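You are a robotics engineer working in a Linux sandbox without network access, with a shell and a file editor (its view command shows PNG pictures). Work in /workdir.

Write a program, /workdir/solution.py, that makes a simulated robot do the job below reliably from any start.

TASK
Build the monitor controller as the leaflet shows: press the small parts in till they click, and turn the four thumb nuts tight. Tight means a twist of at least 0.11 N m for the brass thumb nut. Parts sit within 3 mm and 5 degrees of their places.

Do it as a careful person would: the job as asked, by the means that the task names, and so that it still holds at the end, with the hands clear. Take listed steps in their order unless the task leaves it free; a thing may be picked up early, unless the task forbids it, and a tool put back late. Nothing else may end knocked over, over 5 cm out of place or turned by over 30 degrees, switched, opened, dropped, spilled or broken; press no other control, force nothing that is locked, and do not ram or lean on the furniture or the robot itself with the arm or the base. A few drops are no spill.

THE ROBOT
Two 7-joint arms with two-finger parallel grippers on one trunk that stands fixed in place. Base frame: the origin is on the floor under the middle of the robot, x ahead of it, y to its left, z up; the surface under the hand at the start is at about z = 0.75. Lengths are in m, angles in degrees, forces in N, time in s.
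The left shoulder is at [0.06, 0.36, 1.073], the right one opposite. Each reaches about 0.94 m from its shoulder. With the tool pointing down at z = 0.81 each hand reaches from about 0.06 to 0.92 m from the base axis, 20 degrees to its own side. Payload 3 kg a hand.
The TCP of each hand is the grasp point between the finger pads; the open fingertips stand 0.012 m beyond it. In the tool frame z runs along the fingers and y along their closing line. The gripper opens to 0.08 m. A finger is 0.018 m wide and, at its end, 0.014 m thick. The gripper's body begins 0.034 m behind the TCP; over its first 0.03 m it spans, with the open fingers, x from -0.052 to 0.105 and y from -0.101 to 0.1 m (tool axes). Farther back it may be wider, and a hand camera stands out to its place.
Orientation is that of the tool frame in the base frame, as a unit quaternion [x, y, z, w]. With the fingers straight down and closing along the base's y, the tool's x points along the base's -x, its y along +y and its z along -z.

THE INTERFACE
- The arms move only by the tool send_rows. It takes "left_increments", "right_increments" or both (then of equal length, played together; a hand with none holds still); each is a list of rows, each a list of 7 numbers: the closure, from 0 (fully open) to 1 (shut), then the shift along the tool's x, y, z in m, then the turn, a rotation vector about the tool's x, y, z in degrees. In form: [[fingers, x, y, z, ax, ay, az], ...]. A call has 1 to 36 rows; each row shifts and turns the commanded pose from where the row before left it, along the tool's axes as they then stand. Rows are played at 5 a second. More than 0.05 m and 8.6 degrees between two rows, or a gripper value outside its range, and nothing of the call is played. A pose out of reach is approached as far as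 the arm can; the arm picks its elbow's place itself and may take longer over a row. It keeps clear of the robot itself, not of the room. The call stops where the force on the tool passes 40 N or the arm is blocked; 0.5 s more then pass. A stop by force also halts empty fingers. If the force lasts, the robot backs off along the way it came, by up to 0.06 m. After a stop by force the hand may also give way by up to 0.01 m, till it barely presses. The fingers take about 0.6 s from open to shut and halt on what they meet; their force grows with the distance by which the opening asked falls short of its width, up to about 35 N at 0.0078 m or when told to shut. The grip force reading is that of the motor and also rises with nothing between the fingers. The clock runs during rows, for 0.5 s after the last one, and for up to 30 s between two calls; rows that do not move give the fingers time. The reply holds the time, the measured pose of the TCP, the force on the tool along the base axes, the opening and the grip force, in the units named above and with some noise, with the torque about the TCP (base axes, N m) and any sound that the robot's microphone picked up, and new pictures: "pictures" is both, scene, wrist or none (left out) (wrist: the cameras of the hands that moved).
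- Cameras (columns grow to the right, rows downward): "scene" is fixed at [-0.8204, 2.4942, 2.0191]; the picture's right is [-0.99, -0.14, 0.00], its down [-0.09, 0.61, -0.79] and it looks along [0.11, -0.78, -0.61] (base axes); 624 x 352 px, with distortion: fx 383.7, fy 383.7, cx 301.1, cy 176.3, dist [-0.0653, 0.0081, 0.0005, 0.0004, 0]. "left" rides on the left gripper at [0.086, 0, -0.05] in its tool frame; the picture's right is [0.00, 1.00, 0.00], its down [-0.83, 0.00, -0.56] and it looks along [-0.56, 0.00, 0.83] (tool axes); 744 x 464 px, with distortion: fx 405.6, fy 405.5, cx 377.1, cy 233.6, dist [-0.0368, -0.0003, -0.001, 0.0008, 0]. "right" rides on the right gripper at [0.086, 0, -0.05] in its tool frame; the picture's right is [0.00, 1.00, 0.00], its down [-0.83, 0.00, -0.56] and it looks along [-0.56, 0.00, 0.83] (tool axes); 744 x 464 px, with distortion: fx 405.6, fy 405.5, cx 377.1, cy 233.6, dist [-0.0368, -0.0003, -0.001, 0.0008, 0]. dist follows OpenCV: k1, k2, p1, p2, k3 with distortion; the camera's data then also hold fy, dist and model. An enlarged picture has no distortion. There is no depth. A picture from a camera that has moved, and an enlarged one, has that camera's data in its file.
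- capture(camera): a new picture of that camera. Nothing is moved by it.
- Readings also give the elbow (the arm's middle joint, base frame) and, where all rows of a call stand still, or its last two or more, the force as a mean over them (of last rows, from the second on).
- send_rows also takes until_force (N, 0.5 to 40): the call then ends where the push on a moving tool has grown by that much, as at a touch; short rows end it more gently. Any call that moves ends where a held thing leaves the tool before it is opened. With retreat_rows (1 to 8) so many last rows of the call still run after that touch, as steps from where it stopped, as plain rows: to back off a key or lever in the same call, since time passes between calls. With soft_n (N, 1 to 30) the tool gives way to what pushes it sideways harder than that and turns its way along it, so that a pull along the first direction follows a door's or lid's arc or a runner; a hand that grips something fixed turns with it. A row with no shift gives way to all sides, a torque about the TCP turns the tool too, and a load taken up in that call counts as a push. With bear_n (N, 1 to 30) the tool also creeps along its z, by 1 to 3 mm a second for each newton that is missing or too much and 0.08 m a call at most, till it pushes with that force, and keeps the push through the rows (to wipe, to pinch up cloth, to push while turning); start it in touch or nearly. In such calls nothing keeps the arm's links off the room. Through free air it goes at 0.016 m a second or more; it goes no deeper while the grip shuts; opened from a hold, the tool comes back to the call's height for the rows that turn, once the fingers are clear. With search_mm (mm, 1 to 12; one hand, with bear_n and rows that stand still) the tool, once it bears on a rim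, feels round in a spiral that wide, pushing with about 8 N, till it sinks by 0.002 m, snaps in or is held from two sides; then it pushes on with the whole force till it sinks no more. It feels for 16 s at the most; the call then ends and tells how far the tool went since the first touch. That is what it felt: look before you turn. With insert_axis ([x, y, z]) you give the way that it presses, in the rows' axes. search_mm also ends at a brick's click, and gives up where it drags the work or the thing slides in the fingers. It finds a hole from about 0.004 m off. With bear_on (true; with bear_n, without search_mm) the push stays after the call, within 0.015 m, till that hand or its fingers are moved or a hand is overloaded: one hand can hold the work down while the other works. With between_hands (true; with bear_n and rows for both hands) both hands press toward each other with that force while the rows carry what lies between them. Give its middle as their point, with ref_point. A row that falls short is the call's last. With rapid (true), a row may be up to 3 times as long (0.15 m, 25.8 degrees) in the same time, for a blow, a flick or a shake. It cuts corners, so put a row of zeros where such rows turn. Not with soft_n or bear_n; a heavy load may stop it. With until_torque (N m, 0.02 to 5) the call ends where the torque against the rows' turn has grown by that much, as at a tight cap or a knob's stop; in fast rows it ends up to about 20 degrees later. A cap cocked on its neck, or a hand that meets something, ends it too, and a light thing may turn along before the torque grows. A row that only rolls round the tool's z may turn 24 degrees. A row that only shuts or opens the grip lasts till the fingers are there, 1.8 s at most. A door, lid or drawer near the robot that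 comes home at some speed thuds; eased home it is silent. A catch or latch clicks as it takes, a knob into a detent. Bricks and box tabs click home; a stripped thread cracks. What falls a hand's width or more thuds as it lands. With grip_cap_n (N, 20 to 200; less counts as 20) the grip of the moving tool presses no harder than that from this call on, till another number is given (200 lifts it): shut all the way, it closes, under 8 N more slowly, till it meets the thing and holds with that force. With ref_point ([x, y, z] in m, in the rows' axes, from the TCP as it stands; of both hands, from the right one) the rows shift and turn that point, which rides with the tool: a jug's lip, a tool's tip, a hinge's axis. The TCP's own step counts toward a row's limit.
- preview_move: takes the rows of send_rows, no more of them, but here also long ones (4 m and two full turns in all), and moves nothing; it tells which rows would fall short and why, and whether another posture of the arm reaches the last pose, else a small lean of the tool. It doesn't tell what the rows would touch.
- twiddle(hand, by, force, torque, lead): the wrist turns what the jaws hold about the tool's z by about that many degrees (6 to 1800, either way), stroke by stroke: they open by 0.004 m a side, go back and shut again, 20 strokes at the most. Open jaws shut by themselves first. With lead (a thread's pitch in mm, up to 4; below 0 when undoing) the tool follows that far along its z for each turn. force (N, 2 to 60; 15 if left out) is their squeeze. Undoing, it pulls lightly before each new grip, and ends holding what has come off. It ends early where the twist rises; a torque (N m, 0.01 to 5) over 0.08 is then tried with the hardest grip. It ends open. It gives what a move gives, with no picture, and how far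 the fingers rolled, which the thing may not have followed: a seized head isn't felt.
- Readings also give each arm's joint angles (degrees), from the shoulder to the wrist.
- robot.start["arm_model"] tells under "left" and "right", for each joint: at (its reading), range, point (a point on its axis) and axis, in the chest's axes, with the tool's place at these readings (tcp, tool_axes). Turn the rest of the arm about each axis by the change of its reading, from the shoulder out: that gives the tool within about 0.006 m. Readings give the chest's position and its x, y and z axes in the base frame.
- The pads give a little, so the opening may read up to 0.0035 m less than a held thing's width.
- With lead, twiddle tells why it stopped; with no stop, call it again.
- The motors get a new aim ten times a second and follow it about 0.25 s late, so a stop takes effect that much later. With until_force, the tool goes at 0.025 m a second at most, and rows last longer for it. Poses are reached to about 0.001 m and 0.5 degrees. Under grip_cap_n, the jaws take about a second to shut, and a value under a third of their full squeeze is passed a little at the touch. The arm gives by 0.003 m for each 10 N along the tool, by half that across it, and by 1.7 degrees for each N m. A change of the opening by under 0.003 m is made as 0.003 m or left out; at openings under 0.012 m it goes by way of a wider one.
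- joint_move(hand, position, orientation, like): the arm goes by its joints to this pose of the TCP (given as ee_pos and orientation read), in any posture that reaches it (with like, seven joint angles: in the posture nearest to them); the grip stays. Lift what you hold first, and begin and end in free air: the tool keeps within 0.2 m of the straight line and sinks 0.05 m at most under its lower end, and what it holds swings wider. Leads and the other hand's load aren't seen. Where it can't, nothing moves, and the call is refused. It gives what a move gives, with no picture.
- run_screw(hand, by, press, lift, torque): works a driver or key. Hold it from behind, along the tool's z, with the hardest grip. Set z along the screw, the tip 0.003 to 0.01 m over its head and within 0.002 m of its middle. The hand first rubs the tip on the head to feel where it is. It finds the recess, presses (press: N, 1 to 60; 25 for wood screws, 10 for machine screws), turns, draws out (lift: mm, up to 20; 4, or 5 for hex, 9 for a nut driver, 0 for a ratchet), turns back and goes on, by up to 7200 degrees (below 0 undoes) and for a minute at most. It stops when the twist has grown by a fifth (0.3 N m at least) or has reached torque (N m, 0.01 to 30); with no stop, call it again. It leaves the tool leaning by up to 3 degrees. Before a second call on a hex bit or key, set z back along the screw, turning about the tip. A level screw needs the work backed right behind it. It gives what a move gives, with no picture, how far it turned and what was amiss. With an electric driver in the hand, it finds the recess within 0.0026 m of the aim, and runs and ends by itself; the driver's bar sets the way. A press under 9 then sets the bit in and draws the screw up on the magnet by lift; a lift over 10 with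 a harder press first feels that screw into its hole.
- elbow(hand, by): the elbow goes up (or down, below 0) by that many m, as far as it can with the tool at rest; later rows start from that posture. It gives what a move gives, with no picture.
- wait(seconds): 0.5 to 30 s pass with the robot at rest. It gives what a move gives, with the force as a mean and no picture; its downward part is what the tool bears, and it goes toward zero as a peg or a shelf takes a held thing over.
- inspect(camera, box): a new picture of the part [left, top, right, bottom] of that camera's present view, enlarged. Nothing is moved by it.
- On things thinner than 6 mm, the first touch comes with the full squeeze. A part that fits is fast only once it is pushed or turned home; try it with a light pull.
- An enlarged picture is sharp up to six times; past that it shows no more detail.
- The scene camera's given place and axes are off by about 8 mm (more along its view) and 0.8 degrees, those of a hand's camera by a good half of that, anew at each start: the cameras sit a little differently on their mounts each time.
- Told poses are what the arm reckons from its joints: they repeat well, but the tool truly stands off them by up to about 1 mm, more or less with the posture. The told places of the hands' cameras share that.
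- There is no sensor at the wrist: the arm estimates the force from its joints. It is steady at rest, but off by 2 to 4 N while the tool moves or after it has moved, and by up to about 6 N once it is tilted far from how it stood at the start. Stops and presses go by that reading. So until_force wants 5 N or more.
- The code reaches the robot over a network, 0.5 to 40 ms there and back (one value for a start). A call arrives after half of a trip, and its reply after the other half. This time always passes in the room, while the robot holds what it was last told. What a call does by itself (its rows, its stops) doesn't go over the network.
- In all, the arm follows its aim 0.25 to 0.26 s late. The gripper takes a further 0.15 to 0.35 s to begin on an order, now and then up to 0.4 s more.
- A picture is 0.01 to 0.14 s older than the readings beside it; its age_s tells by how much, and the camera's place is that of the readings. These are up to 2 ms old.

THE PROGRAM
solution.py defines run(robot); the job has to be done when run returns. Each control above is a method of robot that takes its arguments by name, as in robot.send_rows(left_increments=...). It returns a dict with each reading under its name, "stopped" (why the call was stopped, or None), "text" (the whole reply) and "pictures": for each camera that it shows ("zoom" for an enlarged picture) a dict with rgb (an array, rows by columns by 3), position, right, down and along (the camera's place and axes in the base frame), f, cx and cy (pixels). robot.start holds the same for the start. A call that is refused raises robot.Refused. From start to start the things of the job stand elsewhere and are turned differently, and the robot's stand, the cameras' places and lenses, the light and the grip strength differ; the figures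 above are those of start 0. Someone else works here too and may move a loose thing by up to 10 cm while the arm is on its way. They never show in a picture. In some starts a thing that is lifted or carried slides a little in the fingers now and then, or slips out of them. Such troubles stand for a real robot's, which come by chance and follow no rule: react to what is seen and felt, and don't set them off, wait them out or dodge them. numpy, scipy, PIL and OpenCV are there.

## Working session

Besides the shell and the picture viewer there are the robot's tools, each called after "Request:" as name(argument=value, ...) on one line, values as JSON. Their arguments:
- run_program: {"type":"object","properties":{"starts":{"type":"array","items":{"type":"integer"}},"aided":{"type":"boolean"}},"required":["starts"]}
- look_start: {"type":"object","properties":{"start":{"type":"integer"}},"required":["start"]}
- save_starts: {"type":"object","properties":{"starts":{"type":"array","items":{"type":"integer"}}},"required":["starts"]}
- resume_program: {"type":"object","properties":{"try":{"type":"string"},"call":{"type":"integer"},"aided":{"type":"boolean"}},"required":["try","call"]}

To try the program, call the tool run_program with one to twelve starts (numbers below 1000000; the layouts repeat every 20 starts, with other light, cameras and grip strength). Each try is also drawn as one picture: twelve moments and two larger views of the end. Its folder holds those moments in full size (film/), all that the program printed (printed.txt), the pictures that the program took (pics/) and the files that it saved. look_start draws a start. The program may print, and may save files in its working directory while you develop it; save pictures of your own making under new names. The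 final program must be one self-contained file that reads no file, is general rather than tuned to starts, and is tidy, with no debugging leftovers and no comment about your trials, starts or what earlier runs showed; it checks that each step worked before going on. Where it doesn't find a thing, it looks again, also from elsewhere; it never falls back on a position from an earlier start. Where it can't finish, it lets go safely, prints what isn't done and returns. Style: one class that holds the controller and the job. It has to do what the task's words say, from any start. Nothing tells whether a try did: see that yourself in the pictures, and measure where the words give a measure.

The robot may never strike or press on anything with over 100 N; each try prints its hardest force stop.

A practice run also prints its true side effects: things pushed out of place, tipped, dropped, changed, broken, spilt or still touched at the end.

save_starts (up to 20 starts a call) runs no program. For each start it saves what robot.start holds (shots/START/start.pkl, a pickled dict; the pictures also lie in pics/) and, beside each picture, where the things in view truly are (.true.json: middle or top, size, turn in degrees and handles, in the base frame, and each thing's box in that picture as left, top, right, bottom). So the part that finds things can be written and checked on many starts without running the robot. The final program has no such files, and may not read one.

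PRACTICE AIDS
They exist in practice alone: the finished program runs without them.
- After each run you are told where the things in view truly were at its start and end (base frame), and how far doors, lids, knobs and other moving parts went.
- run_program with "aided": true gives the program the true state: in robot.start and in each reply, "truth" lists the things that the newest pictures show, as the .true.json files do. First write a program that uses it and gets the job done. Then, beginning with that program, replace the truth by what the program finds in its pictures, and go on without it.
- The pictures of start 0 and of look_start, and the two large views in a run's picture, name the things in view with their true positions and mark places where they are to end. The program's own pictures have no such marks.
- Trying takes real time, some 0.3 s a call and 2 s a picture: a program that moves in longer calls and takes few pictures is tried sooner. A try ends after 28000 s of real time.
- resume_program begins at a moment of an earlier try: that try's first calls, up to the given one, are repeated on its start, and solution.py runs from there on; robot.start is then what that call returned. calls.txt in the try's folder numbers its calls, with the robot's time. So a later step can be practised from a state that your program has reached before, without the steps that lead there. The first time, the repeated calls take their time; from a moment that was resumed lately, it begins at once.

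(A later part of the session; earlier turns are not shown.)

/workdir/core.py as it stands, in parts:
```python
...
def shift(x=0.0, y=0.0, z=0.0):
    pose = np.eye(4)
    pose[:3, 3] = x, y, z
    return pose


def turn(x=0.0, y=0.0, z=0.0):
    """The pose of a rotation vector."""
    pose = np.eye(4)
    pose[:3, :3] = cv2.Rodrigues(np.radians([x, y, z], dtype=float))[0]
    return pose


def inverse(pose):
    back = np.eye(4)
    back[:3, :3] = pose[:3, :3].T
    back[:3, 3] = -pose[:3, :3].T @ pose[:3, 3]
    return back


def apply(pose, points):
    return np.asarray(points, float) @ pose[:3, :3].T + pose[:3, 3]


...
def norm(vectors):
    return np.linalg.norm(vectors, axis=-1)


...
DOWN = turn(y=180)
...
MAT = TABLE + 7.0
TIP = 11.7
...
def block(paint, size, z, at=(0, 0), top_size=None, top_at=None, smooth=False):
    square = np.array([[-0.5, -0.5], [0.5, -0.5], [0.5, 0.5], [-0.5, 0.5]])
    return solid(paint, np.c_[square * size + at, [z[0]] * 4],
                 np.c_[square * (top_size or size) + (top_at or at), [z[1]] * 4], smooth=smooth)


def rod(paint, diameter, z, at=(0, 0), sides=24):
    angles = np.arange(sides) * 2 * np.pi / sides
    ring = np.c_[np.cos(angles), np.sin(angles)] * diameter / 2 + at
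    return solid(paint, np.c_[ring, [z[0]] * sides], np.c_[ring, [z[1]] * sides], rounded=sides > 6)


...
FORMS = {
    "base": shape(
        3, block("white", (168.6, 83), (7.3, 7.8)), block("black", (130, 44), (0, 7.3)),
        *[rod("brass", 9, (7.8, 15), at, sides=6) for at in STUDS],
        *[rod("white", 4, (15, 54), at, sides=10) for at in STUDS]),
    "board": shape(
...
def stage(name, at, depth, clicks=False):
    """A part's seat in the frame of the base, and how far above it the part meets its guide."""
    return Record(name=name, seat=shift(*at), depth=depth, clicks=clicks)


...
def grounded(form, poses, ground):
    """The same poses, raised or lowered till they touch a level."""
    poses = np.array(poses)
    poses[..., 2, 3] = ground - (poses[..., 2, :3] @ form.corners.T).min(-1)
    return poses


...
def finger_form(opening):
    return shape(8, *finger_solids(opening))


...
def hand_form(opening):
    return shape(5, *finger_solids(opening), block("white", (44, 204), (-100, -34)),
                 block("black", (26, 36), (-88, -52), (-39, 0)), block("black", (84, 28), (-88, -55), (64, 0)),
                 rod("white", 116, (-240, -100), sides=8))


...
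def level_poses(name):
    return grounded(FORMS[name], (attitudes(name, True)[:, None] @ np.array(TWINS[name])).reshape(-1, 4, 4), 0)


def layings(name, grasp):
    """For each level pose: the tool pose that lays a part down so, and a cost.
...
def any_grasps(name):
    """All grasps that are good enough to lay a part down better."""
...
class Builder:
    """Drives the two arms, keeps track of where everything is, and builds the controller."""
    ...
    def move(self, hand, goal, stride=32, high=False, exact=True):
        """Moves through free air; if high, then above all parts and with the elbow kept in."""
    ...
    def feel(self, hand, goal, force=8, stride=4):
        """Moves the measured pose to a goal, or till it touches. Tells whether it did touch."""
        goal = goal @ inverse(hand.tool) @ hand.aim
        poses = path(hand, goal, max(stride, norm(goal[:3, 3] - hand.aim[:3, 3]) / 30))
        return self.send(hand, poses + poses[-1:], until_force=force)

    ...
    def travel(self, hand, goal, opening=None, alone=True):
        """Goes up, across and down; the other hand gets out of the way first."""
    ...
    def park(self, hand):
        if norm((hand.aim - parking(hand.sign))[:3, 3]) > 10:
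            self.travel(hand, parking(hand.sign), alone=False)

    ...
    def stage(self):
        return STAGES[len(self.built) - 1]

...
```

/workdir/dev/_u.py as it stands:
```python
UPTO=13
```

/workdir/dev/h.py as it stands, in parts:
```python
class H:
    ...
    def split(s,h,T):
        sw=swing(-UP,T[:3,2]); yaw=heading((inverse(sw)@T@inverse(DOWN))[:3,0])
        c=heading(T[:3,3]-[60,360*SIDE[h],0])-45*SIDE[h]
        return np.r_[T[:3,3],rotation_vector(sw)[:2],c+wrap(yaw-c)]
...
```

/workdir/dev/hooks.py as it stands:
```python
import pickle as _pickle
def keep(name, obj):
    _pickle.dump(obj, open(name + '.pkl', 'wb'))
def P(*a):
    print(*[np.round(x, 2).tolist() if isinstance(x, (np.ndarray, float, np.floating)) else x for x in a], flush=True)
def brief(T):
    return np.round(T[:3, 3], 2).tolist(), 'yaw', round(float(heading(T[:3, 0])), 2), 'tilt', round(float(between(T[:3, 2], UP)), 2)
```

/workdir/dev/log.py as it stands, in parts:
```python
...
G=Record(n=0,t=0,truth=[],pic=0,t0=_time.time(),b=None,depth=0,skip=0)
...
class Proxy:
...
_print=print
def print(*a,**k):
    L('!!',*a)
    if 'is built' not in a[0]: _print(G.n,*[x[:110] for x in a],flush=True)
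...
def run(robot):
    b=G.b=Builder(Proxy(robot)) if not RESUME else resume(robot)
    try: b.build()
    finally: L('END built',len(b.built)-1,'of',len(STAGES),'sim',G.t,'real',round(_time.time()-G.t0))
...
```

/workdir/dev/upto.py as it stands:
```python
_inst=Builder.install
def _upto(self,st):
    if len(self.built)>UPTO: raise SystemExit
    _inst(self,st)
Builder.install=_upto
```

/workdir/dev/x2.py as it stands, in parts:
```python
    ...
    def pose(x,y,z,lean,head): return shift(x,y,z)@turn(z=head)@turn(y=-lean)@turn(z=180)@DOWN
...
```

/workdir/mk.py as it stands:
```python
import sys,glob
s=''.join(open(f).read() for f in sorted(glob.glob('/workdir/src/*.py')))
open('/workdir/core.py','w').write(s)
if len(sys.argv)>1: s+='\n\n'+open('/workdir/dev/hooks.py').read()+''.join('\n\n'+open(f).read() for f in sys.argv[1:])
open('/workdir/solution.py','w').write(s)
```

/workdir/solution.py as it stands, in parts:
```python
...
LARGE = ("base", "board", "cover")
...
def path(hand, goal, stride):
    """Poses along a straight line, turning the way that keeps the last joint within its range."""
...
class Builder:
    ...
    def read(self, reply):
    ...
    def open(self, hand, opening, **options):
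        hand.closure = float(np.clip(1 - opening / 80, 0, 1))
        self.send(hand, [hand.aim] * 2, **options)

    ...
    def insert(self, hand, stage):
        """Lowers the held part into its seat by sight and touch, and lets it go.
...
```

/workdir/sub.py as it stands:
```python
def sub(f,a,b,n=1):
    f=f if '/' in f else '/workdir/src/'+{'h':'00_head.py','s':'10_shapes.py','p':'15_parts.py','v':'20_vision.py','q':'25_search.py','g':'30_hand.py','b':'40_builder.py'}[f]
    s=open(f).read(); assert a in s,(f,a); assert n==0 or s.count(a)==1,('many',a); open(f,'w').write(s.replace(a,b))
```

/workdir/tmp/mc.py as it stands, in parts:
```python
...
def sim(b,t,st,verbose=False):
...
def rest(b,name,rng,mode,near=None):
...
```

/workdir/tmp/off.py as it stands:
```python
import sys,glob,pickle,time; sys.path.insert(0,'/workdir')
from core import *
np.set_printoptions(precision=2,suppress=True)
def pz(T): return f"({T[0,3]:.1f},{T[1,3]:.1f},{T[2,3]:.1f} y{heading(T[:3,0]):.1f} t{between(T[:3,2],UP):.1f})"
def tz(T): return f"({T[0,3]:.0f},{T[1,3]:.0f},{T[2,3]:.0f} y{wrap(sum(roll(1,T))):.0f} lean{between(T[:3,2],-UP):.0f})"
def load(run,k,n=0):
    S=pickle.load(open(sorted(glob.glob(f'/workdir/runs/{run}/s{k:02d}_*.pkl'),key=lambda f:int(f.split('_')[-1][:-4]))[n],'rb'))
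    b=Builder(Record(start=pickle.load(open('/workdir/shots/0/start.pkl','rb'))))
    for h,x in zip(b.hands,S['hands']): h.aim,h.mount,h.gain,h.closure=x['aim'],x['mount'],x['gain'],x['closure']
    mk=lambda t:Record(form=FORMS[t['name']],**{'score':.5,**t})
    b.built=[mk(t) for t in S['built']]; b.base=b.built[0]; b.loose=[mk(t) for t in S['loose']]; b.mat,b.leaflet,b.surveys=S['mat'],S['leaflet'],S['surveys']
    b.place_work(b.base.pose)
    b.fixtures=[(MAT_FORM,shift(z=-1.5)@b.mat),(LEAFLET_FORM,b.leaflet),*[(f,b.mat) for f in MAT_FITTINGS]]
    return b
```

```bash
cd /workdir; python3 - <<'E'
import sys; sys.path.insert(0,'/workdir')
from sub import sub
sub('b','''            if plan.cost == np.inf and thing.name not in LARGE:
''','''            if plan.cost == np.inf:
''')
E
cat > res.py <<'E'
# python3 res.py runs/NNN_startX stage_index[:nth] [extra dev scripts] -> builds solution.py for resume_program
import sys,glob,base64,subprocess,pickle
k,n=(sys.argv[2]+':0').split(':')[:2]
f=sorted(glob.glob(f'{sys.argv[1]}/s{int(k):02d}_*.pkl'),key=lambda f:int(f.split('_')[-1][:-4]))[int(n)]
open('/workdir/dev/_res.py','w').write('RESUME='+repr(base64.b64encode(open(f,'rb').read()).decode())+'\n')
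subprocess.run(['python3','/workdir/mk.py','dev/log.py','dev/_res.py']+sys.argv[3:]); print('call',f.split('_')[-1][:-4])
E
awk '$1>=1455' runs/062_start101/log.txt | cut -c1-220 | head -60; ls runs/062_start101/s1[34]*; ls runs/061_start94/s1[345]*; ls runs/061_start85/s1[2345]*
```

```text
1458 stock 26 s (672.9,6.9,757.0 y21.6 t0.0) nut[656,-242,763]0.78 nut[557,-26,763]0.56 nut[479,-20,759]0.52
1458 ===== nut 13 sim 2385.3 real 3280
1464 study nut 0.75 (656.0,-242.0,757.1 y16.5 t0.8) moved [-0.1, -0.0, 0.1] [0.3, -0.5, -0.1] truth[0.1, 0.0, 0.1] y78.0 t0
1464 take nut right (656,-242,774 y106 lean1) cost 3.0 touch 24 room 6.6
1471 take nut 0.04 (656.0,-242.1,756.9 y-59.5 t0.8) moved [0.0, -0.1, -0.0] [0.0, 0.0, -0.0] truth[19.1, 96.1, 0.4] y-103.0 t180
1471 !! Trouble with the nut: the nut has moved
1500 stock 25 s (672.7,6.7,757.0 y21.5 t0.0) nut[557,-26,763]0.73 nut[675,-146,763]0.62 nut[479,-19,759]0.59
1500 ===== nut 13 sim 2460.9 real 3361
1507 study nut 0.71 (556.9,-25.7,757.3 y14.1 t1.0) moved [-0.0, -0.0, 0.0] [-0.1, 0.0, -0.2] truth[0.0, -0.2, -0.0] y131.0 t0
1507 take nut right (557,-26,774 y34 lean1) cost 2.9 touch 24 room 6.5
1511 take nut 0.71 (557.4,-25.7,757.0 y49.4 t1.0) moved [0.4, -0.0, 0.1] [0.0, -0.0, -0.0] truth[-0.4, -0.2, 0.3] y131.0 t0
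1514   held 17.3 of 18.5 miss [-0.1, 0.0, -0.3]
1516 sight_load nut 0.66 (557.4,-25.8,781.7 y34.6 t0.8) moved [0.2, -0.1, -0.1] [-0.0, 0.5, 0.0] truth[-0.4, -0.2, 0.5] y131.0 t0
1516 insert right width 17.3
1520 DROP nut (541.8,14.6,845.3 y81.7 t0.2)
1521 heard thud
1522 !! Trouble with the nut: dev drop
1552 stock 26 s (672.5,6.3,757.0 y21.5 t0.0) nut[675,-146,763]0.59 nut[542,14,763]0.56 nut[479,-19,759]0.54
1552 ===== nut 13 sim 2541.4 real 3437
1560 study nut 0.58 (674.9,-145.2,768.9 y2.0 t179.5) moved [-0.1, -0.1, 0.4] [0.1, -0.4, 0.1] truth[0.0, -0.8, -0.1] y-103.0 t180
1560 take nut right (677,-150,777 y-65 lean60) cost 6.9 touch 18 room 2.2
1567 take nut 0.54 (674.6,-145.1,768.4 y114.7 t179.6) moved [-0.3, 0.1, -0.0] [0.0, 0.0, 0.0] truth[0.3, -0.9, 0.4] y-103.0 t180
1569 feel take touch left [2.0, -2.5, 1.8] F [2.4, -1.1, 0.5] 
1569 !! Trouble with the nut: the fingers meet something on their way to the nut
1598 stock 36 s (672.5,6.5,757.0 y21.6 t0.0) nut[479,-19,759]0.50 nut[541,14,763]0.48 nut[675,-145,763]0.44
1598 ===== nut 13 sim 2629.9 real 3530
1606 study nut 0.64 (484.2,-19.6,758.4 y-89.6 t90.0) moved [-0.0, -0.0, 0.0] [0.0, -0.1, -0.0] truth[-0.4, -0.3, -0.4] y91.0 t90
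1606 take nut right (489,-20,769 y-180 lean0) cost 8.3 touch 19 room 1.8
1616 take nut 0.55 (484.9,-19.3,759.2 y-89.6 t90.1) moved [0.7, 0.3, -0.1] [-0.0, -0.0, 0.1] truth[-1.1, -0.7, -1.2] y91.0 t90
1619   held 7.7 of 9.0 miss [0.1, 0.0, 0.9]
1621 sight_load nut 0.42 (486.0,-19.0,782.4 y-179.9 t88.8) moved [0.3, 0.0, 0.2] [-0.0, -1.1, 0.0] truth[-1.2, -0.0, -0.5] y93.0 t90
1629 sight_load nut 0.42 (518.7,-59.5,886.5 y113.8 t32.7) moved [0.0, -0.0, -0.0] [0.0, -0.8, -0.1] truth[-0.0, 0.6, 0.7] y-43.0 t33
1637 hand_over nut 0.58 (519.2,-59.3,887.0 y114.1 t33.3) moved [0.5, 0.2, 0.6] [-0.6, 0.0, 0.2] truth[-0.5, 0.4, 0.1] y-43.0 t33
1643 insert left width 16.3
1650 sight_load nut 0.61 (541.7,-3.9,846.4 y-83.5 t0.8) moved [0.0, 0.0, -0.2] [-0.2, -0.8, -0.0] truth[0.3, -0.2, 0.8] y-61.0 t2
1651 sight_work base 0.59 (672.2,7.0,757.0 y21.5 t0.0) moved [-0.3, 0.5, 0.0] [-0.0, 0.0, -0.0] truth[0.8, -1.0, -0.0] y-158.0 t0
1654 sight_load nut 0.62 (605.3,5.0,821.1 y-83.5 t0.3) moved [0.2, 0.0, -0.1] [-0.1, -0.1, -0.0] truth[-0.3, -0.1, 0.2] y-61.0 t2
1655 sight_work base 0.53 (672.8,7.3,757.0 y21.6 t0.0) moved [0.6, 0.3, -0.0] [-0.0, 0.0, 0.1] truth[0.2, -1.3, 0.0] y-158.0 t0
1657 feel insert touch left [0.0, -0.6, 5.9] F [-1.3, -0.7, 1.0] h 3.9
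1658   in (606,3,826 y-83 lean1) False
1661 twiddle [605.8, 4.1, 825.7] ['fingers rolled: 720.0', 'strokes: 5'] [0.07, 0.23, 0.05]
1664 twiddle [604.9, 4.2, 824.0] ['fingers rolled: 720.0', 'strokes: 5'] [0.14, 0.11, 0.06]
1666 twiddle [602.5, 6.1, 822.5] ['fingers rolled: 720.0', 'strokes: 5'] [0.08, 0.2, 0.0]
1668 STOP twiddle the twist at the wrist rose to the torque asked for
1668 twiddle [606.7, 4.2, 823.1] ['fingers rolled: 18.0', 'strokes: 2'] [-0.06, 0.15, 0.05]
1672 sight_work base 0.5 (669.5,8.3,757.0 y21.7 t0.0) moved [-3.9, 0.8, -0.0] [-0.0, 0.0, 0.0] truth[0.5, -0.3, 0.0] y-159.0 t0
1673 confirm nut 0.65 (602.9,5.6,804.7 y21.7 t0.1) moved [0.1, 0.2, 0.1] [-0.1, 0.1, 0.0] truth[0.1, -0.6, 0.5] y-89.0 t0
1673 END built 13 of 15 sim 2897.7 real 3920
runs/062_start101/s13_1407.pkl
runs/062_start101/s13_1458.pkl
runs/062_start101/s13_1500.pkl
runs/062_start101/s13_1552.pkl
runs/062_start101/s13_1598.pkl
runs/061_start94/s13_826.pkl
runs/061_start94/s14_1010.pkl
runs/061_start94/s14_870.pkl
runs/061_start94/s15_1053.pkl
runs/061_start94/s15_1167.pkl
runs/061_start94/s15_1280.pkl
runs/061_start94/s15_1410.pkl
runs/061_start94/s15_1534.pkl
runs/061_start94/s15_1626.pkl
runs/061_start94/s15_1743.pkl
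runs/061_start94/s15_1880.pkl
runs/061_start94/s15_1940.pkl
runs/061_start94/s15_2066.pkl
runs/061_start85/s12_606.pkl
runs/061_start85/s12_686.pkl
runs/061_start85/s13_729.pkl
runs/061_start85/s14_1026.pkl
runs/061_start85/s14_1127.pkl
runs/061_start85/s14_1231.pkl
runs/061_start85/s14_775.pkl
runs/061_start85/s14_823.pkl
runs/061_start85/s14_856.pkl
runs/061_start85/s14_991.pkl
```

```bash
cd /workdir; cat > dev/touch.py <<'E'
def run(robot):
    b=G.b=Builder(Proxy(robot)); h=b.hands[1]
    for yaw,tilt in ((0,0),(-65,45),(-65,60),(-65,70),(115,-30),(115,-40),(115,-50)):
        R=turn(z=yaw)@turn(y=tilt)@DOWN
        c=apply(R,hand_form(25).corners); low=c[c[:,2]<c[:,2].min()+.01].mean(0)
        tip=apply(R,[0,0,TIP]); mid=(low+tip)/2
        P=shift(515-mid[0],5-mid[1],MAT-low[2])@R
        try:
            b.travel(h,shift(z=15)@P,25)
            t=b.feel(h,shift(z=-12)@P,force=6,stride=1)
            r=b.read(b.robot.wait(seconds=0.5))
            _print(yaw,tilt,'touch',t,'model low above mat %.1f'%(apply(h.tool,hand_form(25).corners)[:,2].min()-MAT),'tips %.1f'%(apply(h.tool,finger_form(25).corners)[:,2].min()-MAT),r['right_contact_force'],r['right_wrist_torque'],h.joints,flush=True)
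            b.move(h,shift(z=30)@h.aim,10)
        except RuntimeError as e: _print(yaw,tilt,e)
    b.park(h)
E
python3 mk.py dev/log.py dev/touch.py
```

```text
(no output)
```

Request:
run_program(starts=[12], aided=true)

```text
start 12: the program ran to its end; ended at 106 s after 61 calls; force stops 0; side effects: none; picture: runs/063_start12/film.png
truly, at the start (base frame, m): steel controller base middle [0.713, 0.118, 0.784], turned -167.0 degrees; green controller board middle [0.53, 0.251, 0.769], turned -23.0 degrees; white spacer middle [0.621, 0.46, 0.764], turned 105.0 degrees; white spacer middle [0.784, 0.337, 0.771], turned 134.0 degrees; white spacer middle [0.495, 0.125, 0.771], turned 146.0 degrees; white spacer middle [0.633, 0.213, 0.771], turned 44.0 degrees; clear cover middle [0.666, 0.31, 0.767], turned -90.0 degrees; black heat sink middle [0.767, -0.046, 0.766], turned -166.0 degrees; red firmware module middle [0.588, -0.197, 0.76], turned 154.0 degrees; blue audio module middle [0.727, -0.13, 0.76], turned 42.0 degrees; orange fuse middle [0.777, 0.198, 0.76], turned 169.0 degrees; yellow voltage jumper middle [0.758, -0.106, 0.761], turned -33.0 degrees; brass thumb nut middle [0.779, 0.009, 0.763], turned 155.0 degrees; brass thumb nut middle [0.657, -0.132, 0.763], turned -36.0 degrees; brass thumb nut middle [0.586, -0.15, 0.763], turned -34.0 degrees; brass thumb nut middle [0.654, -0.183, 0.763], turned -117.0 degrees
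truly, at the end (base frame, m): steel controller base middle [0.713, 0.118, 0.784], turned -167.0 degrees; green controller board middle [0.53, 0.251, 0.769], turned -23.0 degrees; white spacer middle [0.621, 0.46, 0.764], turned 105.0 degrees; white spacer middle [0.784, 0.337, 0.771], turned 134.0 degrees; white spacer middle [0.495, 0.125, 0.771], turned 146.0 degrees; white spacer middle [0.633, 0.213, 0.771], turned 44.0 degrees; clear cover middle [0.666, 0.31, 0.767], turned -90.0 degrees; black heat sink middle [0.767, -0.046, 0.766], turned -166.0 degrees; red firmware module middle [0.588, -0.197, 0.76], turned 154.0 degrees; blue audio module middle [0.727, -0.13, 0.76], turned 42.0 degrees; orange fuse middle [0.777, 0.198, 0.76], turned 169.0 degrees; yellow voltage jumper middle [0.758, -0.106, 0.761], turned -33.0 degrees; brass thumb nut middle [0.779, 0.009, 0.763], turned 155.0 degrees; brass thumb nut middle [0.657, -0.132, 0.763], turned -36.0 degrees; brass thumb nut middle [0.586, -0.15, 0.763], turned -34.0 degrees; brass thumb nut middle [0.654, -0.183, 0.763], turned -117.0 degrees
0 0 touch True model low above mat 0.7 tips 0.7 [-1.2, -0.1, 2.3] [0.0, -0.22, 0.11] [32.4, 35.5, 5.8, 118.1, -7.5, 26.7, 43.8]
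-65 45 touch True model low above mat 0.4 tips 0.4 [-0.3, -1.5, 2.0] [0.09, 0.12, 0.02] [6.8, 41.2, 23.6, 115.3, 52.9, 38.8, 44.2]
-65 60 touch True model low above mat 3.7 tips 8.9 [-0.8, -2.5, 2.8] [0.12, 0.18, 0.01] [9.9, 44.0, 19.8, 111.7, 66.8, 51.9, 34.2]
-65 70 touch True model low above mat 2.8 tips 21.1 [0.2, -4.5, 2.2] [0.2, 0.27, 0.01] [16.5, 44.6, 9.2, 109.6, 75.9, 67.0, 28.9]
115 -30 touch True model low above mat 1.0 tips 1.0 [-0.3, -1.4, 1.9] [0.08, -0.01, 0.02] [17.8, 37.1, 17.0, 117.8, 41.8, 30.0, -121.1]
115 -40 touch True model low above mat -1.9 tips 8.5 [-0.8, -0.4, 2.0] [-0.05, 0.03, 0.13] [15.5, 39.7, 23.2, 115.3, 51.7, 32.0, -127.7]
115 -50 touch True model low above mat -4.2 tips 27.0 [-1.7, -2.0, 2.9] [-0.03, -0.04, -0.02] [27.3, 36.9, 6.6, 113.7, 70.2, 49.1, -140.4]
```

```bash
cd /workdir; python3 - <<'E'
import sys; sys.path.insert(0,'/workdir')
from sub import sub
sub('g','''                 block("black", (26, 36), (-88, -52), (-39, 0)), block("black", (84, 28), (-88, -55), (64, 0)),
                 rod("white", 116, (-240, -100), sides=8))''','''                 block("black", (26, 36), (-88, -46), (-39, 0)), rod("white", 116, (-240, -100), sides=8),
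                 block("black", (90, 28), (-88, -52), (67, 0), (75, 28), (59.5, 0)))''')
E
python3 mk.py; cd tmp; cat > ud.py <<'E'
from mc import *
rng=np.random.default_rng(int(sys.argv[1])); runs=[r.split('/')[-1] for r in sorted(glob.glob('/workdir/runs/06[01]_*')) if '76' not in r]
name=sys.argv[3] if len(sys.argv)>3 else 'nut'; k={'nut':13,'heat sink':2,'jumper':6,'red module':4}[name]
t0=time.time(); print(len(any_grasps(name)),time.time()-t0)
for i in range(int(sys.argv[2])):
    run=runs[rng.integers(len(runs))]; b=load(run,k); st=b.stage(); c=[t for t in b.loose if t.name==st.name]
    t=c[0]; b.loose=[x for x in b.loose if x is not t]
    while True:
        mode=rng.integers(3); near=[None,t.pose[:3,3]*[1,1,0],(b.base.pose@st.seat)[:3,3]*[1,1,0]][mode]
        P,up,z=rest(b,t.name,rng,mode,near)
        if up==(0,0,-1): break
    t.pose=P; at=apply(t.pose,t.form.middle); t0=time.time()
    ok,steps=sim(b,t,st)
    print('OK  ' if ok else 'FAIL',run,at.round(),'z',z,f'{time.time()-t0:.0f}s',steps,flush=True)
E
python3 ud.py 1 8 > u1.txt & python3 ud.py 2 8 > u2.txt; wait; cat u1.txt u2.txt | cut -c1-330
```

```text
3976 2.2859983444213867
FAIL 060_start78 [688. -64. 763.] z 7 14s ['any13 r w18 tch24 (689,-70,771 y98 lean0)->(534,-67,771 y75 lean0) drop0.5 t180', 'any13 r w18 tch24 (534,-67,771 y75 lean0)->(534,-67,771 y75 lean0) drop0.5 t180', 'any13 r w18 tch24 (534,-67,771 y75 lean0)->(534,-67,771 y75 lean0) drop0.5 t180', 'any13 r w18 tch24 (534,-67,771 y75 le
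OK   061_start80 [489. -70. 763.] z 7 9s ['any13 r w9 tch24 (485,-74,776 y51 lean0)->(550,-284,776 y60 lean0) drop0.5 t180', 'any7 r w9 tch10 (556,-285,778 y-60 lean60)->(590,-158,773 y120 lean30) drop0.5 t90', 'low7']
OK   061_start91 [620. 122. 811.] z 55 6s ['any6 r w9 tch18 (622,118,825 y123 lean60)->(625,-182,772 y-30 lean30) drop1.2 t90', 'low8']
FAIL 061_start93 [ 534. -240.  763.] z 7 14s ['any14 r w18 tch24 (529,-242,771 y25 lean0)->(602,-51,771 y75 lean0) drop0.5 t180', 'any13 r w18 tch24 (602,-51,771 y75 lean0)->(602,-51,771 y75 lean0) drop0.5 t180', 'any13 r w18 tch24 (602,-51,771 y75 lean0)->(602,-51,771 y75 lean0) drop0.5 t180', 'any13 r w18 tch24 (602,-51,771 y7
FAIL 061_start94 [ 580. -100.  763.] z 7 16s ['any13 r w18 tch24 (582,-94,771 y77 lean0)->(489,81,771 y90 lean0) drop0.5 t180', 'any13 r w9 tch24 (489,70,776 y90 lean0)->(489,70,776 y90 lean0) drop0.5 t180', 'any13 r w9 tch24 (489,70,776 y90 lean0)->(489,70,776 y90 lean0) drop0.5 t180', 'any13 r w9 tch24 (489,70,776 y90 lean0)->
OK   061_start95 [ 788. -238.  763.] z 7 2s ['any8 r w9 tch18 (788,-242,777 y-92 lean60)->(595,-12,772 y120 lean30) drop1.2 t90', 'low7']
FAIL 061_start95 [632. 150. 763.] z 7 14s ['any13 l w9 tch24 (629,155,776 y-63 lean0)->(602,21,776 y-75 lean0) drop0.5 t180', 'any13 l w9 tch24 (602,21,776 y-75 lean0)->(602,21,776 y-75 lean0) drop0.5 t180', 'any13 l w9 tch24 (602,21,776 y-75 lean0)->(602,21,776 y-75 lean0) drop0.5 t180', 'any13 l w9 tch24 (602,21,776 y-75 lean0
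FAIL 060_start78 [490.  20. 763.] z 7 14s ['any13 r w9 tch24 (487,15,776 y62 lean0)->(534,-67,776 y75 lean0) drop0.5 t180', 'any13 r w18 tch24 (534,-67,771 y75 lean0)->(534,-67,771 y75 lean0) drop0.5 t180', 'any13 r w18 tch24 (534,-67,771 y75 lean0)->(534,-67,771 y75 lean0) drop0.5 t180', 'any13 r w18 tch24 (534,-67,771 y75 lean
3976 2.243865966796875
FAIL 061_start93 [574. 258. 763.] z 7 14s ['any13 l w18 tch24 (571,263,771 y-54 lean0)->(586,140,771 y-60 lean0) drop0.5 t180', 'any13 l w18 tch24 (586,140,771 y-60 lean0)->(586,140,771 y-60 lean0) drop0.5 t180', 'any13 l w18 tch24 (586,140,771 y-60 lean0)->(586,140,771 y-60 lean0) drop0.5 t180', 'any13 l w18 tch24 (586,140,771 
OK   060_start62 [612. -30. 811.] z 55 0s ['low12']
OK   060_start77 [646. 304. 763.] z 7 2s ['any7 l w9 tch10 (648,310,778 y69 lean60)->(589,112,773 y-105 lean30) drop0.5 t90', 'low9']
FAIL 061_start96 [855.  76. 763.] z 7 13s ['any18 l w9 tch18 (856,79,777 y22 lean19)->(744,215,777 y-45 lean15) drop0.5 t180', 'any13 l w9 tch24 (745,211,776 y-60 lean0)->(654,16,776 y-75 lean0) drop0.5 t180', 'any13 l w18 tch24 (654,16,771 y-75 lean0)->(654,16,771 y-75 lean0) drop0.5 t180', 'any13 l w18 tch24 (654,16,771 y-75 l
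OK   061_start89 [699.  73. 811.] z 55 7s ['any12 r w18 tch15 (701,71,821 y126 lean45)->(644,-104,772 y-60 lean45) drop2.9 t90', 'low7']
FAIL 060_start78 [696.  22. 763.] z 7 14s ['any13 l w9 tch24 (693,27,776 y-58 lean0)->(656,1,776 y-75 lean0) drop0.5 t180', 'any13 l w9 tch24 (656,1,776 y-75 lean0)->(656,1,776 y-75 lean0) drop0.5 t180', 'any13 l w9 tch24 (656,1,776 y-75 lean0)->(656,1,776 y-75 lean0) drop0.5 t180', 'any13 l w9 tch24 (656,1,776 y-75 lean0)->(656
OK   060_start64 [ 740. -341.  763.] z 7 5s ['any7 r w9 tch18 (741,-346,777 y-83 lean60)->(627,58,772 y30 lean30) drop1.2 t90', 'low8']
OK   061_start96 [ 708. -203.  763.] z 7 3s ['any7 r w9 tch18 (709,-208,777 y-70 lean60)->(645,-7,772 y120 lean30) drop1.2 t90', 'low7']
```

```bash
cd /workdir; cat > tmp/e3.py <<'E'
import sys; sys.path.insert(0,'/workdir')
from sub import sub
sub('g','''    """For each level pose: the tool pose that lays a part down so, and a cost.

    The part may drop a little where the fingers touch first. Upside down, it can't be fetched.
    """
    poses = level_poses(name)
    tools = poses @ grasp.pose
    drops = np.maximum(grounded(hand_form(grasp.opening), tools, 0)[:, 2, 3] - tools[:, 2, 3], 0)
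    tools[:, 2, 3] += drops
    return tools, np.where(drops < 3.5, drops, np.inf) + 12 * (poses[:, 2, 2] < -0.9)
''','''    """Level poses of a part, the tool poses that lay it down so, and their costs.

    The part may tip or drop the last bit where the hand would touch first. Upside down, it can't be fetched.
    """
    tips = (0, -11, 11)
    poses = np.repeat(level_poses(name), len(tips), axis=0)
    tipped = level_poses(name)[:, None] @ [grasp.pose @ turn(y=tip) @ inverse(grasp.pose) for tip in tips]
    tools = grounded(FORMS[name], tipped.reshape(-1, 4, 4), 0) @ grasp.pose
    drops = np.maximum(grounded(hand_form(grasp.opening), tools, 0)[:, 2, 3] - tools[:, 2, 3], 0)
    tools[:, 2, 3] += drops
    costs = np.where(drops < 3.5, drops, np.inf) + np.resize(np.abs(tips), len(poses)) / 6
    return poses, tools, costs + 16 * (poses[:, 2, 2] < -0.9)
''')
sub('g','''        tools, costs = layings(name, grasp)
''','''        _, tools, costs = layings(name, grasp)
''')
sub('b','''        (tools, costs), plans = layings(load.name, grasp), []''','''        (poses, tools, costs), plans = layings(load.name, grasp), []''')
sub('b','''pose=there @ level_poses(load.name)[k])''','''pose=there @ poses[k])''')
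E
python3 tmp/e3.py; python3 mk.py; cd tmp; python3 ud.py 1 8 > u1.txt & python3 ud.py 2 8 > u2.txt; wait; cat u1.txt u2.txt | cut -c1-330
```

```text
3976 19.106430768966675
OK   060_start78 [688. -64. 763.] z 7 3s ['any6 r w18 tch15 (687,-61,773 y113 lean45)->(665,-12,773 y135 lean34) drop0.5 t101', 'low7']
OK   061_start80 [489. -70. 763.] z 7 5s ['any8 l w9 tch17 (488,-71,778 y-129 lean45)->(575,139,772 y-120 lean34) drop1.4 t101', 'low8']
OK   061_start91 [620. 122. 811.] z 55 6s ['any6 r w9 tch18 (622,118,825 y123 lean60)->(625,-182,772 y-30 lean30) drop1.2 t90', 'low8']
OK   061_start93 [ 534. -240.  763.] z 7 4s ['any7 r w9 tch17 (535,-239,778 y25 lean45)->(686,-88,772 y120 lean34) drop1.4 t101', 'low7']
OK   061_start94 [ 580. -100.  763.] z 7 3s ['any7 r w18 tch15 (583,-100,773 y-13 lean45)->(514,150,773 y-180 lean34) drop0.5 t101', 'low9']
OK   061_start95 [ 788. -238.  763.] z 7 4s ['any8 r w9 tch18 (788,-242,777 y-92 lean60)->(595,-12,772 y120 lean30) drop1.2 t90', 'low7']
OK   061_start95 [632. 150. 763.] z 7 4s ['any11 l w9 tch17 (631,152,777 y62 lean46)->(603,-44,772 y-180 lean34) drop1.4 t101', 'low8']
OK   060_start78 [490.  20. 763.] z 7 3s ['any6 l w18 tch15 (489,17,773 y-103 lean45)->(667,46,773 y-150 lean34) drop0.5 t101', 'low7']
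3976 18.700976610183716
OK   061_start93 [574. 258. 763.] z 7 2s ['any6 l w18 tch15 (575,256,773 y-69 lean45)->(669,-81,773 y30 lean34) drop0.5 t101', 'low8']
OK   060_start62 [612. -30. 811.] z 55 0s ['low12']
OK   060_start77 [646. 304. 763.] z 7 3s ['any7 l w18 tch15 (647,301,773 y-81 lean45)->(595,142,773 y180 lean34) drop0.5 t101', 'low8']
OK   061_start96 [855.  76. 763.] z 7 6s ['any22 l w9 tch18 (856,79,777 y22 lean19)->(744,215,777 y-45 lean15) drop0.5 t180', 'any8 l w18 tch15 (743,219,773 y75 lean45)->(673,225,773 y-120 lean34) drop0.5 t101', 'low9']
OK   061_start89 [699.  73. 811.] z 55 5s ['any8 r w18 tch15 (697,75,821 y141 lean45)->(731,-120,773 y105 lean34) drop0.5 t101', 'low7']
OK   060_start78 [696.  22. 763.] z 7 4s ['any8 l w18 tch15 (697,24,773 y62 lean45)->(667,46,773 y-150 lean34) drop0.5 t101', 'low7']
OK   060_start64 [ 740. -341.  763.] z 7 3s ['any7 r w9 tch17 (740,-341,778 y97 lean45)->(684,83,772 y-15 lean34) drop1.4 t101', 'low8']
OK   061_start96 [ 708. -203.  763.] z 7 2s ['any6 r w18 tch15 (708,-200,773 y95 lean45)->(645,-2,773 y135 lean34) drop0.5 t101', 'low7']
```

```bash
cd /workdir; awk '$1>=860 && $1<=1060' runs/061_start94/log.txt | cut -c1-200 | head -30; echo "UPTO=15" > dev/_u.py; python3 res.py runs/061_start94 15 dev/_u.py dev/upto.py
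```

```text
 860 twiddle [548.5, 17.1, 825.0] ['fingers rolled: 720.0', 'strokes: 5'] [0.06, -0.01, 0.08]
 862 twiddle [549.6, 16.3, 821.2] ['fingers rolled: 720.0', 'strokes: 5'] [-0.11, -0.01, 0.12]
 864 STOP twiddle the twist at the wrist rose to the torque asked for
 864 twiddle [549.7, 15.9, 821.0] ['fingers rolled: 41.0', 'strokes: 2'] [0.18, 0.21, 0.02]
 869 sight_work base 0.3 (614.5,31.2,757.0 y32.6 t0.0) moved [-0.6, 0.7, -0.0] [-0.0, -0.0, 0.4] truth[-0.5, -0.2, 0.0] y33.0 t0
 870 confirm nut 0.64 (549.6,15.7,804.4 y32.6 t0.2) moved [-0.0, -0.2, -0.2] [0.1, -0.2, -0.0] truth[0.4, 0.3, 0.8] y-70.0 t0
 870 ===== nut 14 sim 1500.2 real 2044
 881 study nut 0.59 (512.8,-38.4,768.5 y-13.9 t179.4) moved [-0.0, -0.0, 0.1] [0.0, -0.3, -0.0] truth[0.1, -0.7, 0.2] y30.0 t180
 881 take nut left (511,-44,776 y-108 lean1) cost 1.4 touch 24 room 6.3
 891 take nut 0.6 (512.5,-39.5,768.5 y101.9 t179.4) moved [-0.3, -1.1, 0.1] [-0.1, 0.0, -0.0] truth[0.4, 0.5, 0.3] y30.0 t180
 894   held 7.9 of 9.0 miss [0.2, 0.0, 0.7]
 896 sight_load nut 0.63 (512.4,-38.6,792.6 y71.6 t179.1) moved [0.1, 0.0, -0.0] [-0.0, -0.8, 0.0] truth[-0.4, 0.7, 0.2] y30.0 t180
 901 feel set_down touch left [-0.2, 0.1, 1.5] F [0.8, 0.7, -0.3] 
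 903 set down (448,-21,804 y-90 lean1)
 914 study nut 0.58 (448.1,-14.1,769.1 y-2.2 t179.0) moved [-0.2, -0.1, 0.4] [0.7, -0.4, 0.0] truth[-0.2, 0.0, -0.3] y49.0 t180
 914 take nut left (447,-20,776 y-99 lean1) cost 1.4 touch 24 room 6.4
 923 take nut 0.61 (448.2,-15.0,768.5 y141.2 t179.1) moved [0.0, -0.8, 0.1] [-0.1, 0.0, -0.0] truth[-0.2, 0.9, 0.2] y49.0 t180
 926   held 7.9 of 9.0 miss [0.5, 0.0, 0.6]
 928 sight_load nut 0.63 (448.2,-14.1,792.7 y81.2 t179.7) moved [0.2, 0.0, 0.0] [0.0, -0.8, 0.0] truth[-0.2, 1.1, 0.1] y50.0 t180
 932 feel set_down touch left [0.2, 0.5, 1.8] F [-0.2, 0.1, -0.1] 
 934 set down (449,-22,804 y-90 lean1)
 947 study nut 0.59 (448.6,-13.9,768.8 y-0.8 t179.3) moved [-0.1, -0.1, 0.2] [0.1, -0.4, -0.1] truth[0.3, -0.1, -0.1] y59.0 t180
 947 take nut left (449,-19,776 y-90 lean1) cost 1.4 touch 24 room 5.0
 956 take nut 0.6 (448.8,-14.7,768.5 y104.5 t179.3) moved [0.1, -0.7, 0.1] [-0.1, 0.0, -0.0] truth[0.1, 0.6, 0.3] y59.0 t180
 959   held 7.6 of 9.0 miss [0.1, 0.0, 0.4]
 961 sight_load nut 0.61 (448.4,-14.3,792.9 y89.7 t179.3) moved [0.0, -0.0, 0.1] [-0.0, -0.7, 0.0] truth[-0.4, 0.3, -0.2] y60.0 t180
 967 set down (449,-22,803 y-90 lean1)
 981 study nut 0.58 (448.7,-14.5,769.5 y91.7 t178.6) moved [-0.0, -0.0, 0.0] [-0.3, 0.0, 0.2] truth[0.4, -0.3, -0.8] y61.0 t180
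 981 !! Trouble with the nut: there is no way to grasp the nut
1010 stock 15 s (614.6,31.4,757.0 y32.7 t0.0) nut[449,-187,762]0.58 nut[449,-15,763]0.52
call 1053
```

```bash
cd /workdir; python3 res.py runs/061_start94 14
```

```text
call 870
```

Request:
resume_program(try="runs/061_start94", call=870, aided=true)

```text
start 94: the program ran to its end; ended at 2052 s after 185 calls; force stops 0; side effects: none; picture: runs/064_start94/film.png
truly, at the start (base frame, m): steel controller base middle [0.621, 0.025, 0.784], turned 36.0 degrees; green controller board middle [0.446, 0.155, 0.764], turned 126.0 degrees; white spacer middle [0.539, 0.41, 0.764], turned 90.0 degrees; white spacer middle [0.47, 0.35, 0.771], turned -97.0 degrees; white spacer middle [0.688, 0.165, 0.771], turned 12.0 degrees; white spacer middle [0.58, 0.142, 0.771], turned 45.0 degrees; clear cover middle [0.566, 0.26, 0.767], turned -90.0 degrees; black heat sink middle [0.503, -0.1, 0.766], turned 38.0 degrees; red firmware module middle [0.666, -0.256, 0.76], turned 148.0 degrees; blue audio module middle [0.621, -0.205, 0.76], turned -37.0 degrees; yellow voltage jumper middle [0.571, -0.266, 0.761], turned -42.0 degrees; brass thumb nut middle [0.486, -0.033, 0.763], turned 121.0 degrees; brass thumb nut middle [0.687, -0.12, 0.763], turned 51.0 degrees; brass thumb nut middle [0.574, -0.119, 0.763], turned -55.0 degrees; blue kit board middle [0.548, 0.045, 0.758], turned -90.0 degrees; leaflet middle [0.84, 0.026, 0.883], turned -90.0 degrees
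truly, at the end (base frame, m): steel controller base middle [0.616, 0.03, 0.784], turned 32.0 degrees; green controller board middle [0.617, 0.03, 0.779], turned 32.0 degrees; white spacer middle [0.659, 0.082, 0.788], turned 3.0 degrees; white spacer middle [0.551, 0.016, 0.788], turned -104.0 degrees; white spacer middle [0.682, 0.046, 0.788], turned -18.0 degrees; white spacer middle [0.575, -0.022, 0.788], turned 27.0 degrees; clear cover middle [0.617, 0.03, 0.803], turned 32.0 degrees; blue audio module middle [0.632, 0.043, 0.786], turned -148.0 degrees; orange fuse middle [0.661, 0.062, 0.784], turned 32.0 degrees; yellow voltage jumper middle [0.643, 0.07, 0.786], turned 31.0 degrees; brass thumb nut middle [0.682, 0.045, 0.811], turned -107.0 degrees; brass thumb nut middle [0.575, -0.022, 0.811], turned 72.0 degrees; brass thumb nut middle [0.658, 0.082, 0.811], turned -155.0 degrees; yellow cloth middle [0.804, 0.472, 0.772], its own corners [[0.694, 0.441, 0.751], [0.817, 0.436, 0.751], [0.848, 0.553, 0.751], [0.775, 0.418, 0.772]], 18% lying open; blue kit board middle [0.548, 0.045, 0.758], turned -90.0 degrees
1055 END built 15 of 15 sim 2052.0 real 2433
```

```bash
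cd /workdir; cut -c1-190 runs/064_start94/log.txt | grep -v "twiddle \[" | head -70
```

```text
 870 ===== nut 14 sim 0 real 1586
 881 study nut 0.59 (513.0,-38.6,768.7 y0.7 t179.6) moved [-0.1, -0.1, 0.2] [-0.1, -0.3, 0.1] truth[-0.1, -0.4, 0.0] y30.0 t180
 881 take nut left (511,-41,773 y-125 lean45) cost 6.7 touch 15 room 3.1
 892 take nut 0.55 (512.6,-39.0,768.4 y99.5 t179.7) moved [-0.5, -0.4, 0.0] [-0.0, 0.1, 0.0] truth[0.4, -0.0, 0.4] y30.0 t180
 895   held 16.2 of 18.5 miss [-0.1, 0.0, -0.2]
 897 sight_load nut 0.57 (512.6,-38.3,793.3 y54.3 t178.9) moved [0.1, 0.0, 0.1] [0.0, -1.4, 0.0] truth[0.5, 0.4, 0.5] y31.0 t180
 905 feel set_down touch left [0.2, 0.5, 1.6] F [-0.1, 1.6, -0.2] 
 907 set down (546,158,795 y-120 lean33)
 917 study nut 0.62 (539.9,147.4,761.4 y22.5 t50.9) moved [0.3, -0.1, -0.2] [-0.6, -1.3, -1.9] truth[0.2, -0.5, -1.0] y-87.0 t50
 917 take nut left (535,138,776 y-118 lean24) cost 2.3 touch 25 room 6.1
 922 take nut 0.53 (540.6,147.5,760.6 y-28.7 t50.9) moved [0.6, 0.1, -0.1] [-0.0, -0.1, -0.3] truth[-0.4, -0.5, -0.2] y-87.0 t50
 925   held 16.2 of 18.5 miss [0.2, 0.0, -0.3]
 927 sight_load nut 0.49 (541.1,147.2,785.9 y61.7 t50.9) moved [-0.3, 0.1, -0.0] [-0.0, 0.1, 0.1] truth[0.1, -0.3, -0.5] y-87.0 t50
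 932 feel set_down touch left [-0.5, 0.0, 1.7] F [1.6, -0.6, 0.5] 
 934 set down (493,57,799 y-75 lean15)
 942 study nut 0.52 (486.3,79.9,766.2 y14.5 t91.1) moved [0.0, -0.0, -0.1] [0.7, 0.1, 0.1] truth[0.3, -0.4, -1.0] y14.0 t90
 942 take nut left (485,84,776 y-75 lean1) cost 8.2 touch 19 room 8
 946 take nut 0.55 (486.2,80.8,766.3 y14.5 t91.1) moved [-0.0, 0.9, -0.1] [-0.0, -0.0, -0.1] truth[0.3, -1.2, -1.2] y14.0 t90
 949   held 7.6 of 9.0 miss [0.3, 0.0, 0.4]
 951 sight_load nut 0.39 (486.4,81.3,791.3 y95.3 t90.7) moved [0.1, 0.0, 0.2] [-0.0, -0.2, 0.0] truth[0.1, -0.8, -0.2] y14.0 t90
 957 sight_load nut 0.45 (487.5,76.4,886.9 y-113.6 t32.1) moved [0.0, -0.1, 0.1] [0.0, -1.4, -0.0] truth[0.2, -0.7, 0.3] y-90.0 t32
 966 hand_over nut 0.71 (487.7,75.8,887.4 y-113.7 t32.0) moved [-0.0, -0.4, 0.6] [0.1, -0.4, -0.3] truth[-0.0, -0.1, -0.3] y-90.0 t32
 973 insert right width 16.2
 978 sight_load nut 0.59 (616.4,59.8,845.2 y77.5 t0.1) moved [0.3, -0.0, 0.1] [0.1, -0.0, 0.0] truth[-0.4, 0.2, 0.1] y-80.0 t1
 979 sight_work base 0.53 (614.5,31.3,757.0 y32.7 t0.0) moved [0.0, 0.1, -0.0] [-0.0, -0.0, 0.1] truth[-0.5, -0.3, 0.0] y33.0 t0
 982 sight_load nut 0.62 (679.7,46.6,820.6 y77.5 t0.1) moved [0.1, 0.0, -0.0] [0.1, 0.0, -0.0] truth[0.3, -0.6, 0.6] y-80.0 t1
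 983 sight_work base 0.49 (614.3,31.5,757.0 y32.7 t0.0) moved [-0.2, 0.2, 0.0] [0.0, -0.0, -0.0] truth[-0.3, -0.5, -0.0] y33.0 t0
 985 feel insert touch left [-0.3, -0.0, 6.1] F [-0.9, -0.1, 1.8] h 4.1
 986   in (679,47,826 y78 lean1) False
 996 STOP twiddle the twist at the wrist rose to the torque asked for
1001 sight_work base 0.49 (617.0,30.2,757.0 y33.1 t0.0) moved [1.9, -1.3, 0.0] [-0.0, 0.0, 0.4] truth[-1.0, -0.2, -0.0] y33.0 t0
1002 confirm nut 0.67 (681.5,45.8,804.9 y33.1 t0.4) moved [-0.3, -0.4, 0.3] [0.1, -0.4, -0.0] truth[-0.4, 0.2, 0.4] y-106.0 t0
1002 ===== nut 15 sim 1839.8 real 2071
1012 study nut 0.74 (449.3,-186.1,757.3 y-0.9 t1.2) moved [-0.1, 0.0, 0.3] [0.9, -0.5, 0.3] truth[-0.3, -0.8, -0.0] y-131.0 t0
1012 take nut right (449,-186,774 y72 lean1) cost 5.4 touch 24 room 0.5
1016 take nut 0.7 (449.3,-186.0,756.9 y-33.4 t1.2) moved [-0.0, 0.2, 0.0] [-0.1, 0.0, -0.0] truth[-0.2, -0.9, 0.3] y-131.0 t0
1019   held 16.2 of 18.5 miss [-0.5, 0.0, -0.3]
1021 sight_load nut 0.59 (449.4,-186.5,782.0 y71.4 t0.4) moved [0.1, 0.0, -0.1] [0.0, 1.0, 0.0] truth[-0.3, -0.4, 0.2] y-131.0 t0
1021 insert right width 16.2
1025 sight_load nut 0.59 (593.8,97.0,846.1 y78.3 t0.8) moved [0.1, -0.0, -0.1] [-0.1, 0.7, 0.0] truth[0.1, -0.1, 0.2] y-124.0 t1
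1026 sight_work base 0.47 (615.6,30.6,757.0 y32.7 t0.0) moved [-1.4, 0.4, -0.0] [0.0, 0.0, -0.4] truth[0.4, -0.6, 0.0] y33.0 t0
1029 sight_load nut 0.61 (656.4,82.9,820.8 y77.9 t0.4) moved [0.1, 0.0, -0.1] [-0.0, 0.2, 0.0] truth[0.6, 0.1, 0.4] y-125.0 t0
1030 sight_work base 0.42 (615.5,30.2,757.0 y32.4 t0.0) moved [-0.2, -0.4, -0.0] [-0.0, 0.0, -0.3] truth[0.5, -0.2, 0.0] y33.0 t0
1032 feel insert touch left [0.3, 0.6, 5.9] F [-1.0, 0.1, 2.1] h 3.9
1033   in (657,83,825 y77 lean2) False
1042 STOP twiddle the twist at the wrist rose to the torque asked for
1047 sight_work base 0.47 (617.1,30.7,757.0 y32.4 t0.0) moved [1.8, 0.4, 0.0] [-0.0, 0.0, 0.0] truth[-1.1, -0.7, -0.0] y32.0 t0
1048 confirm nut 0.68 (658.3,82.6,804.4 y32.4 t0.3) moved [-0.3, -0.4, -0.2] [0.1, -0.2, 0.0] truth[-0.2, -0.6, 0.9] y-155.0 t0
1055 !! The controller is built.
1055 END built 15 of 15 sim 2052.0 real 2433
```

```bash
cd /workdir; cat > tmp/bm.py <<'E'
import glob,re,sys,numpy as np
for f in sorted(glob.glob(f'/workdir/runs/{sys.argv[1]}_*/log.txt')):
    t=open(f).read()
    st=[np.array(list(map(float,m))) for m in re.findall(r'stock \d+ s \((.*?),(.*?),757.0 y(.*?) t',t)]
    sw=[np.array(list(map(float,m))) for m in re.findall(r'sight_work base \S+ \((.*?),(.*?),757.0 y(.*?) t',t)]
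    if not sw: continue
    d=sw[-1]-st[0]; slid='take base' in t
    print(f.split('/')[-2],int(f.split('start')[1].split('/')[0])%20,'moved %.0f turned %.0f'%(np.linalg.norm(d[:2]),(d[2]+90)%180-90),('slid %.0f'%np.linalg.norm((st[1]-st[0])[:2]),st[0],st[1]) if slid else '')
E
python3 tmp/bm.py '06[01]'; python3 tmp/bm.py '05*' | grep " 16 "
```

```text
060_start61 1 moved 2 turned 0 
060_start62 2 moved 2 turned 1 
060_start63 3 moved 10 turned -1 
060_start64 4 moved 3 turned -1 
060_start68 8 moved 11 turned 3 ('slid 12', array([565.8, -62.7,  91.6]), array([561.3, -51.1,  94.5]))
060_start70 10 moved 9 turned -1 
060_start72 12 moved 5 turned 2 
060_start77 17 moved 0 turned -0 
060_start78 18 moved 3 turned 2 
061_start80 0 moved 3 turned -0 
061_start85 5 moved 7 turned 1 
061_start86 6 moved 7 turned -1 
061_start87 7 moved 12 turned 0 ('slid 14', array([599.1,  -1.1,  90.4]), array([592.4,  11.5,  89.7]))
061_start89 9 moved 3 turned -0 
061_start91 11 moved 7 turned -2 
061_start93 13 moved 6 turned -1 
061_start94 14 moved 9 turned -3 ('slid 10', array([621.1,  24.9,  35.9]), array([616. ,  33.1,  33.4]))
061_start95 15 moved 22 turned -6 ('slid 21', array([715.7,  61.2, 145.1]), array([696.2,  70.2, 139. ]))
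061_start96 16 moved 44 turned 0 ('slid 42', array([761.8,  97. ,  -3.3]), array([721.7, 108.3,  -2.9]))Traceback (most recent call last):
  File "/workdir/tmp/bm.py", line 7, in <module>
    d=sw[-1]-st[0]; slid='take base' in t
             ~~^^^
IndexError: list index out of range
```

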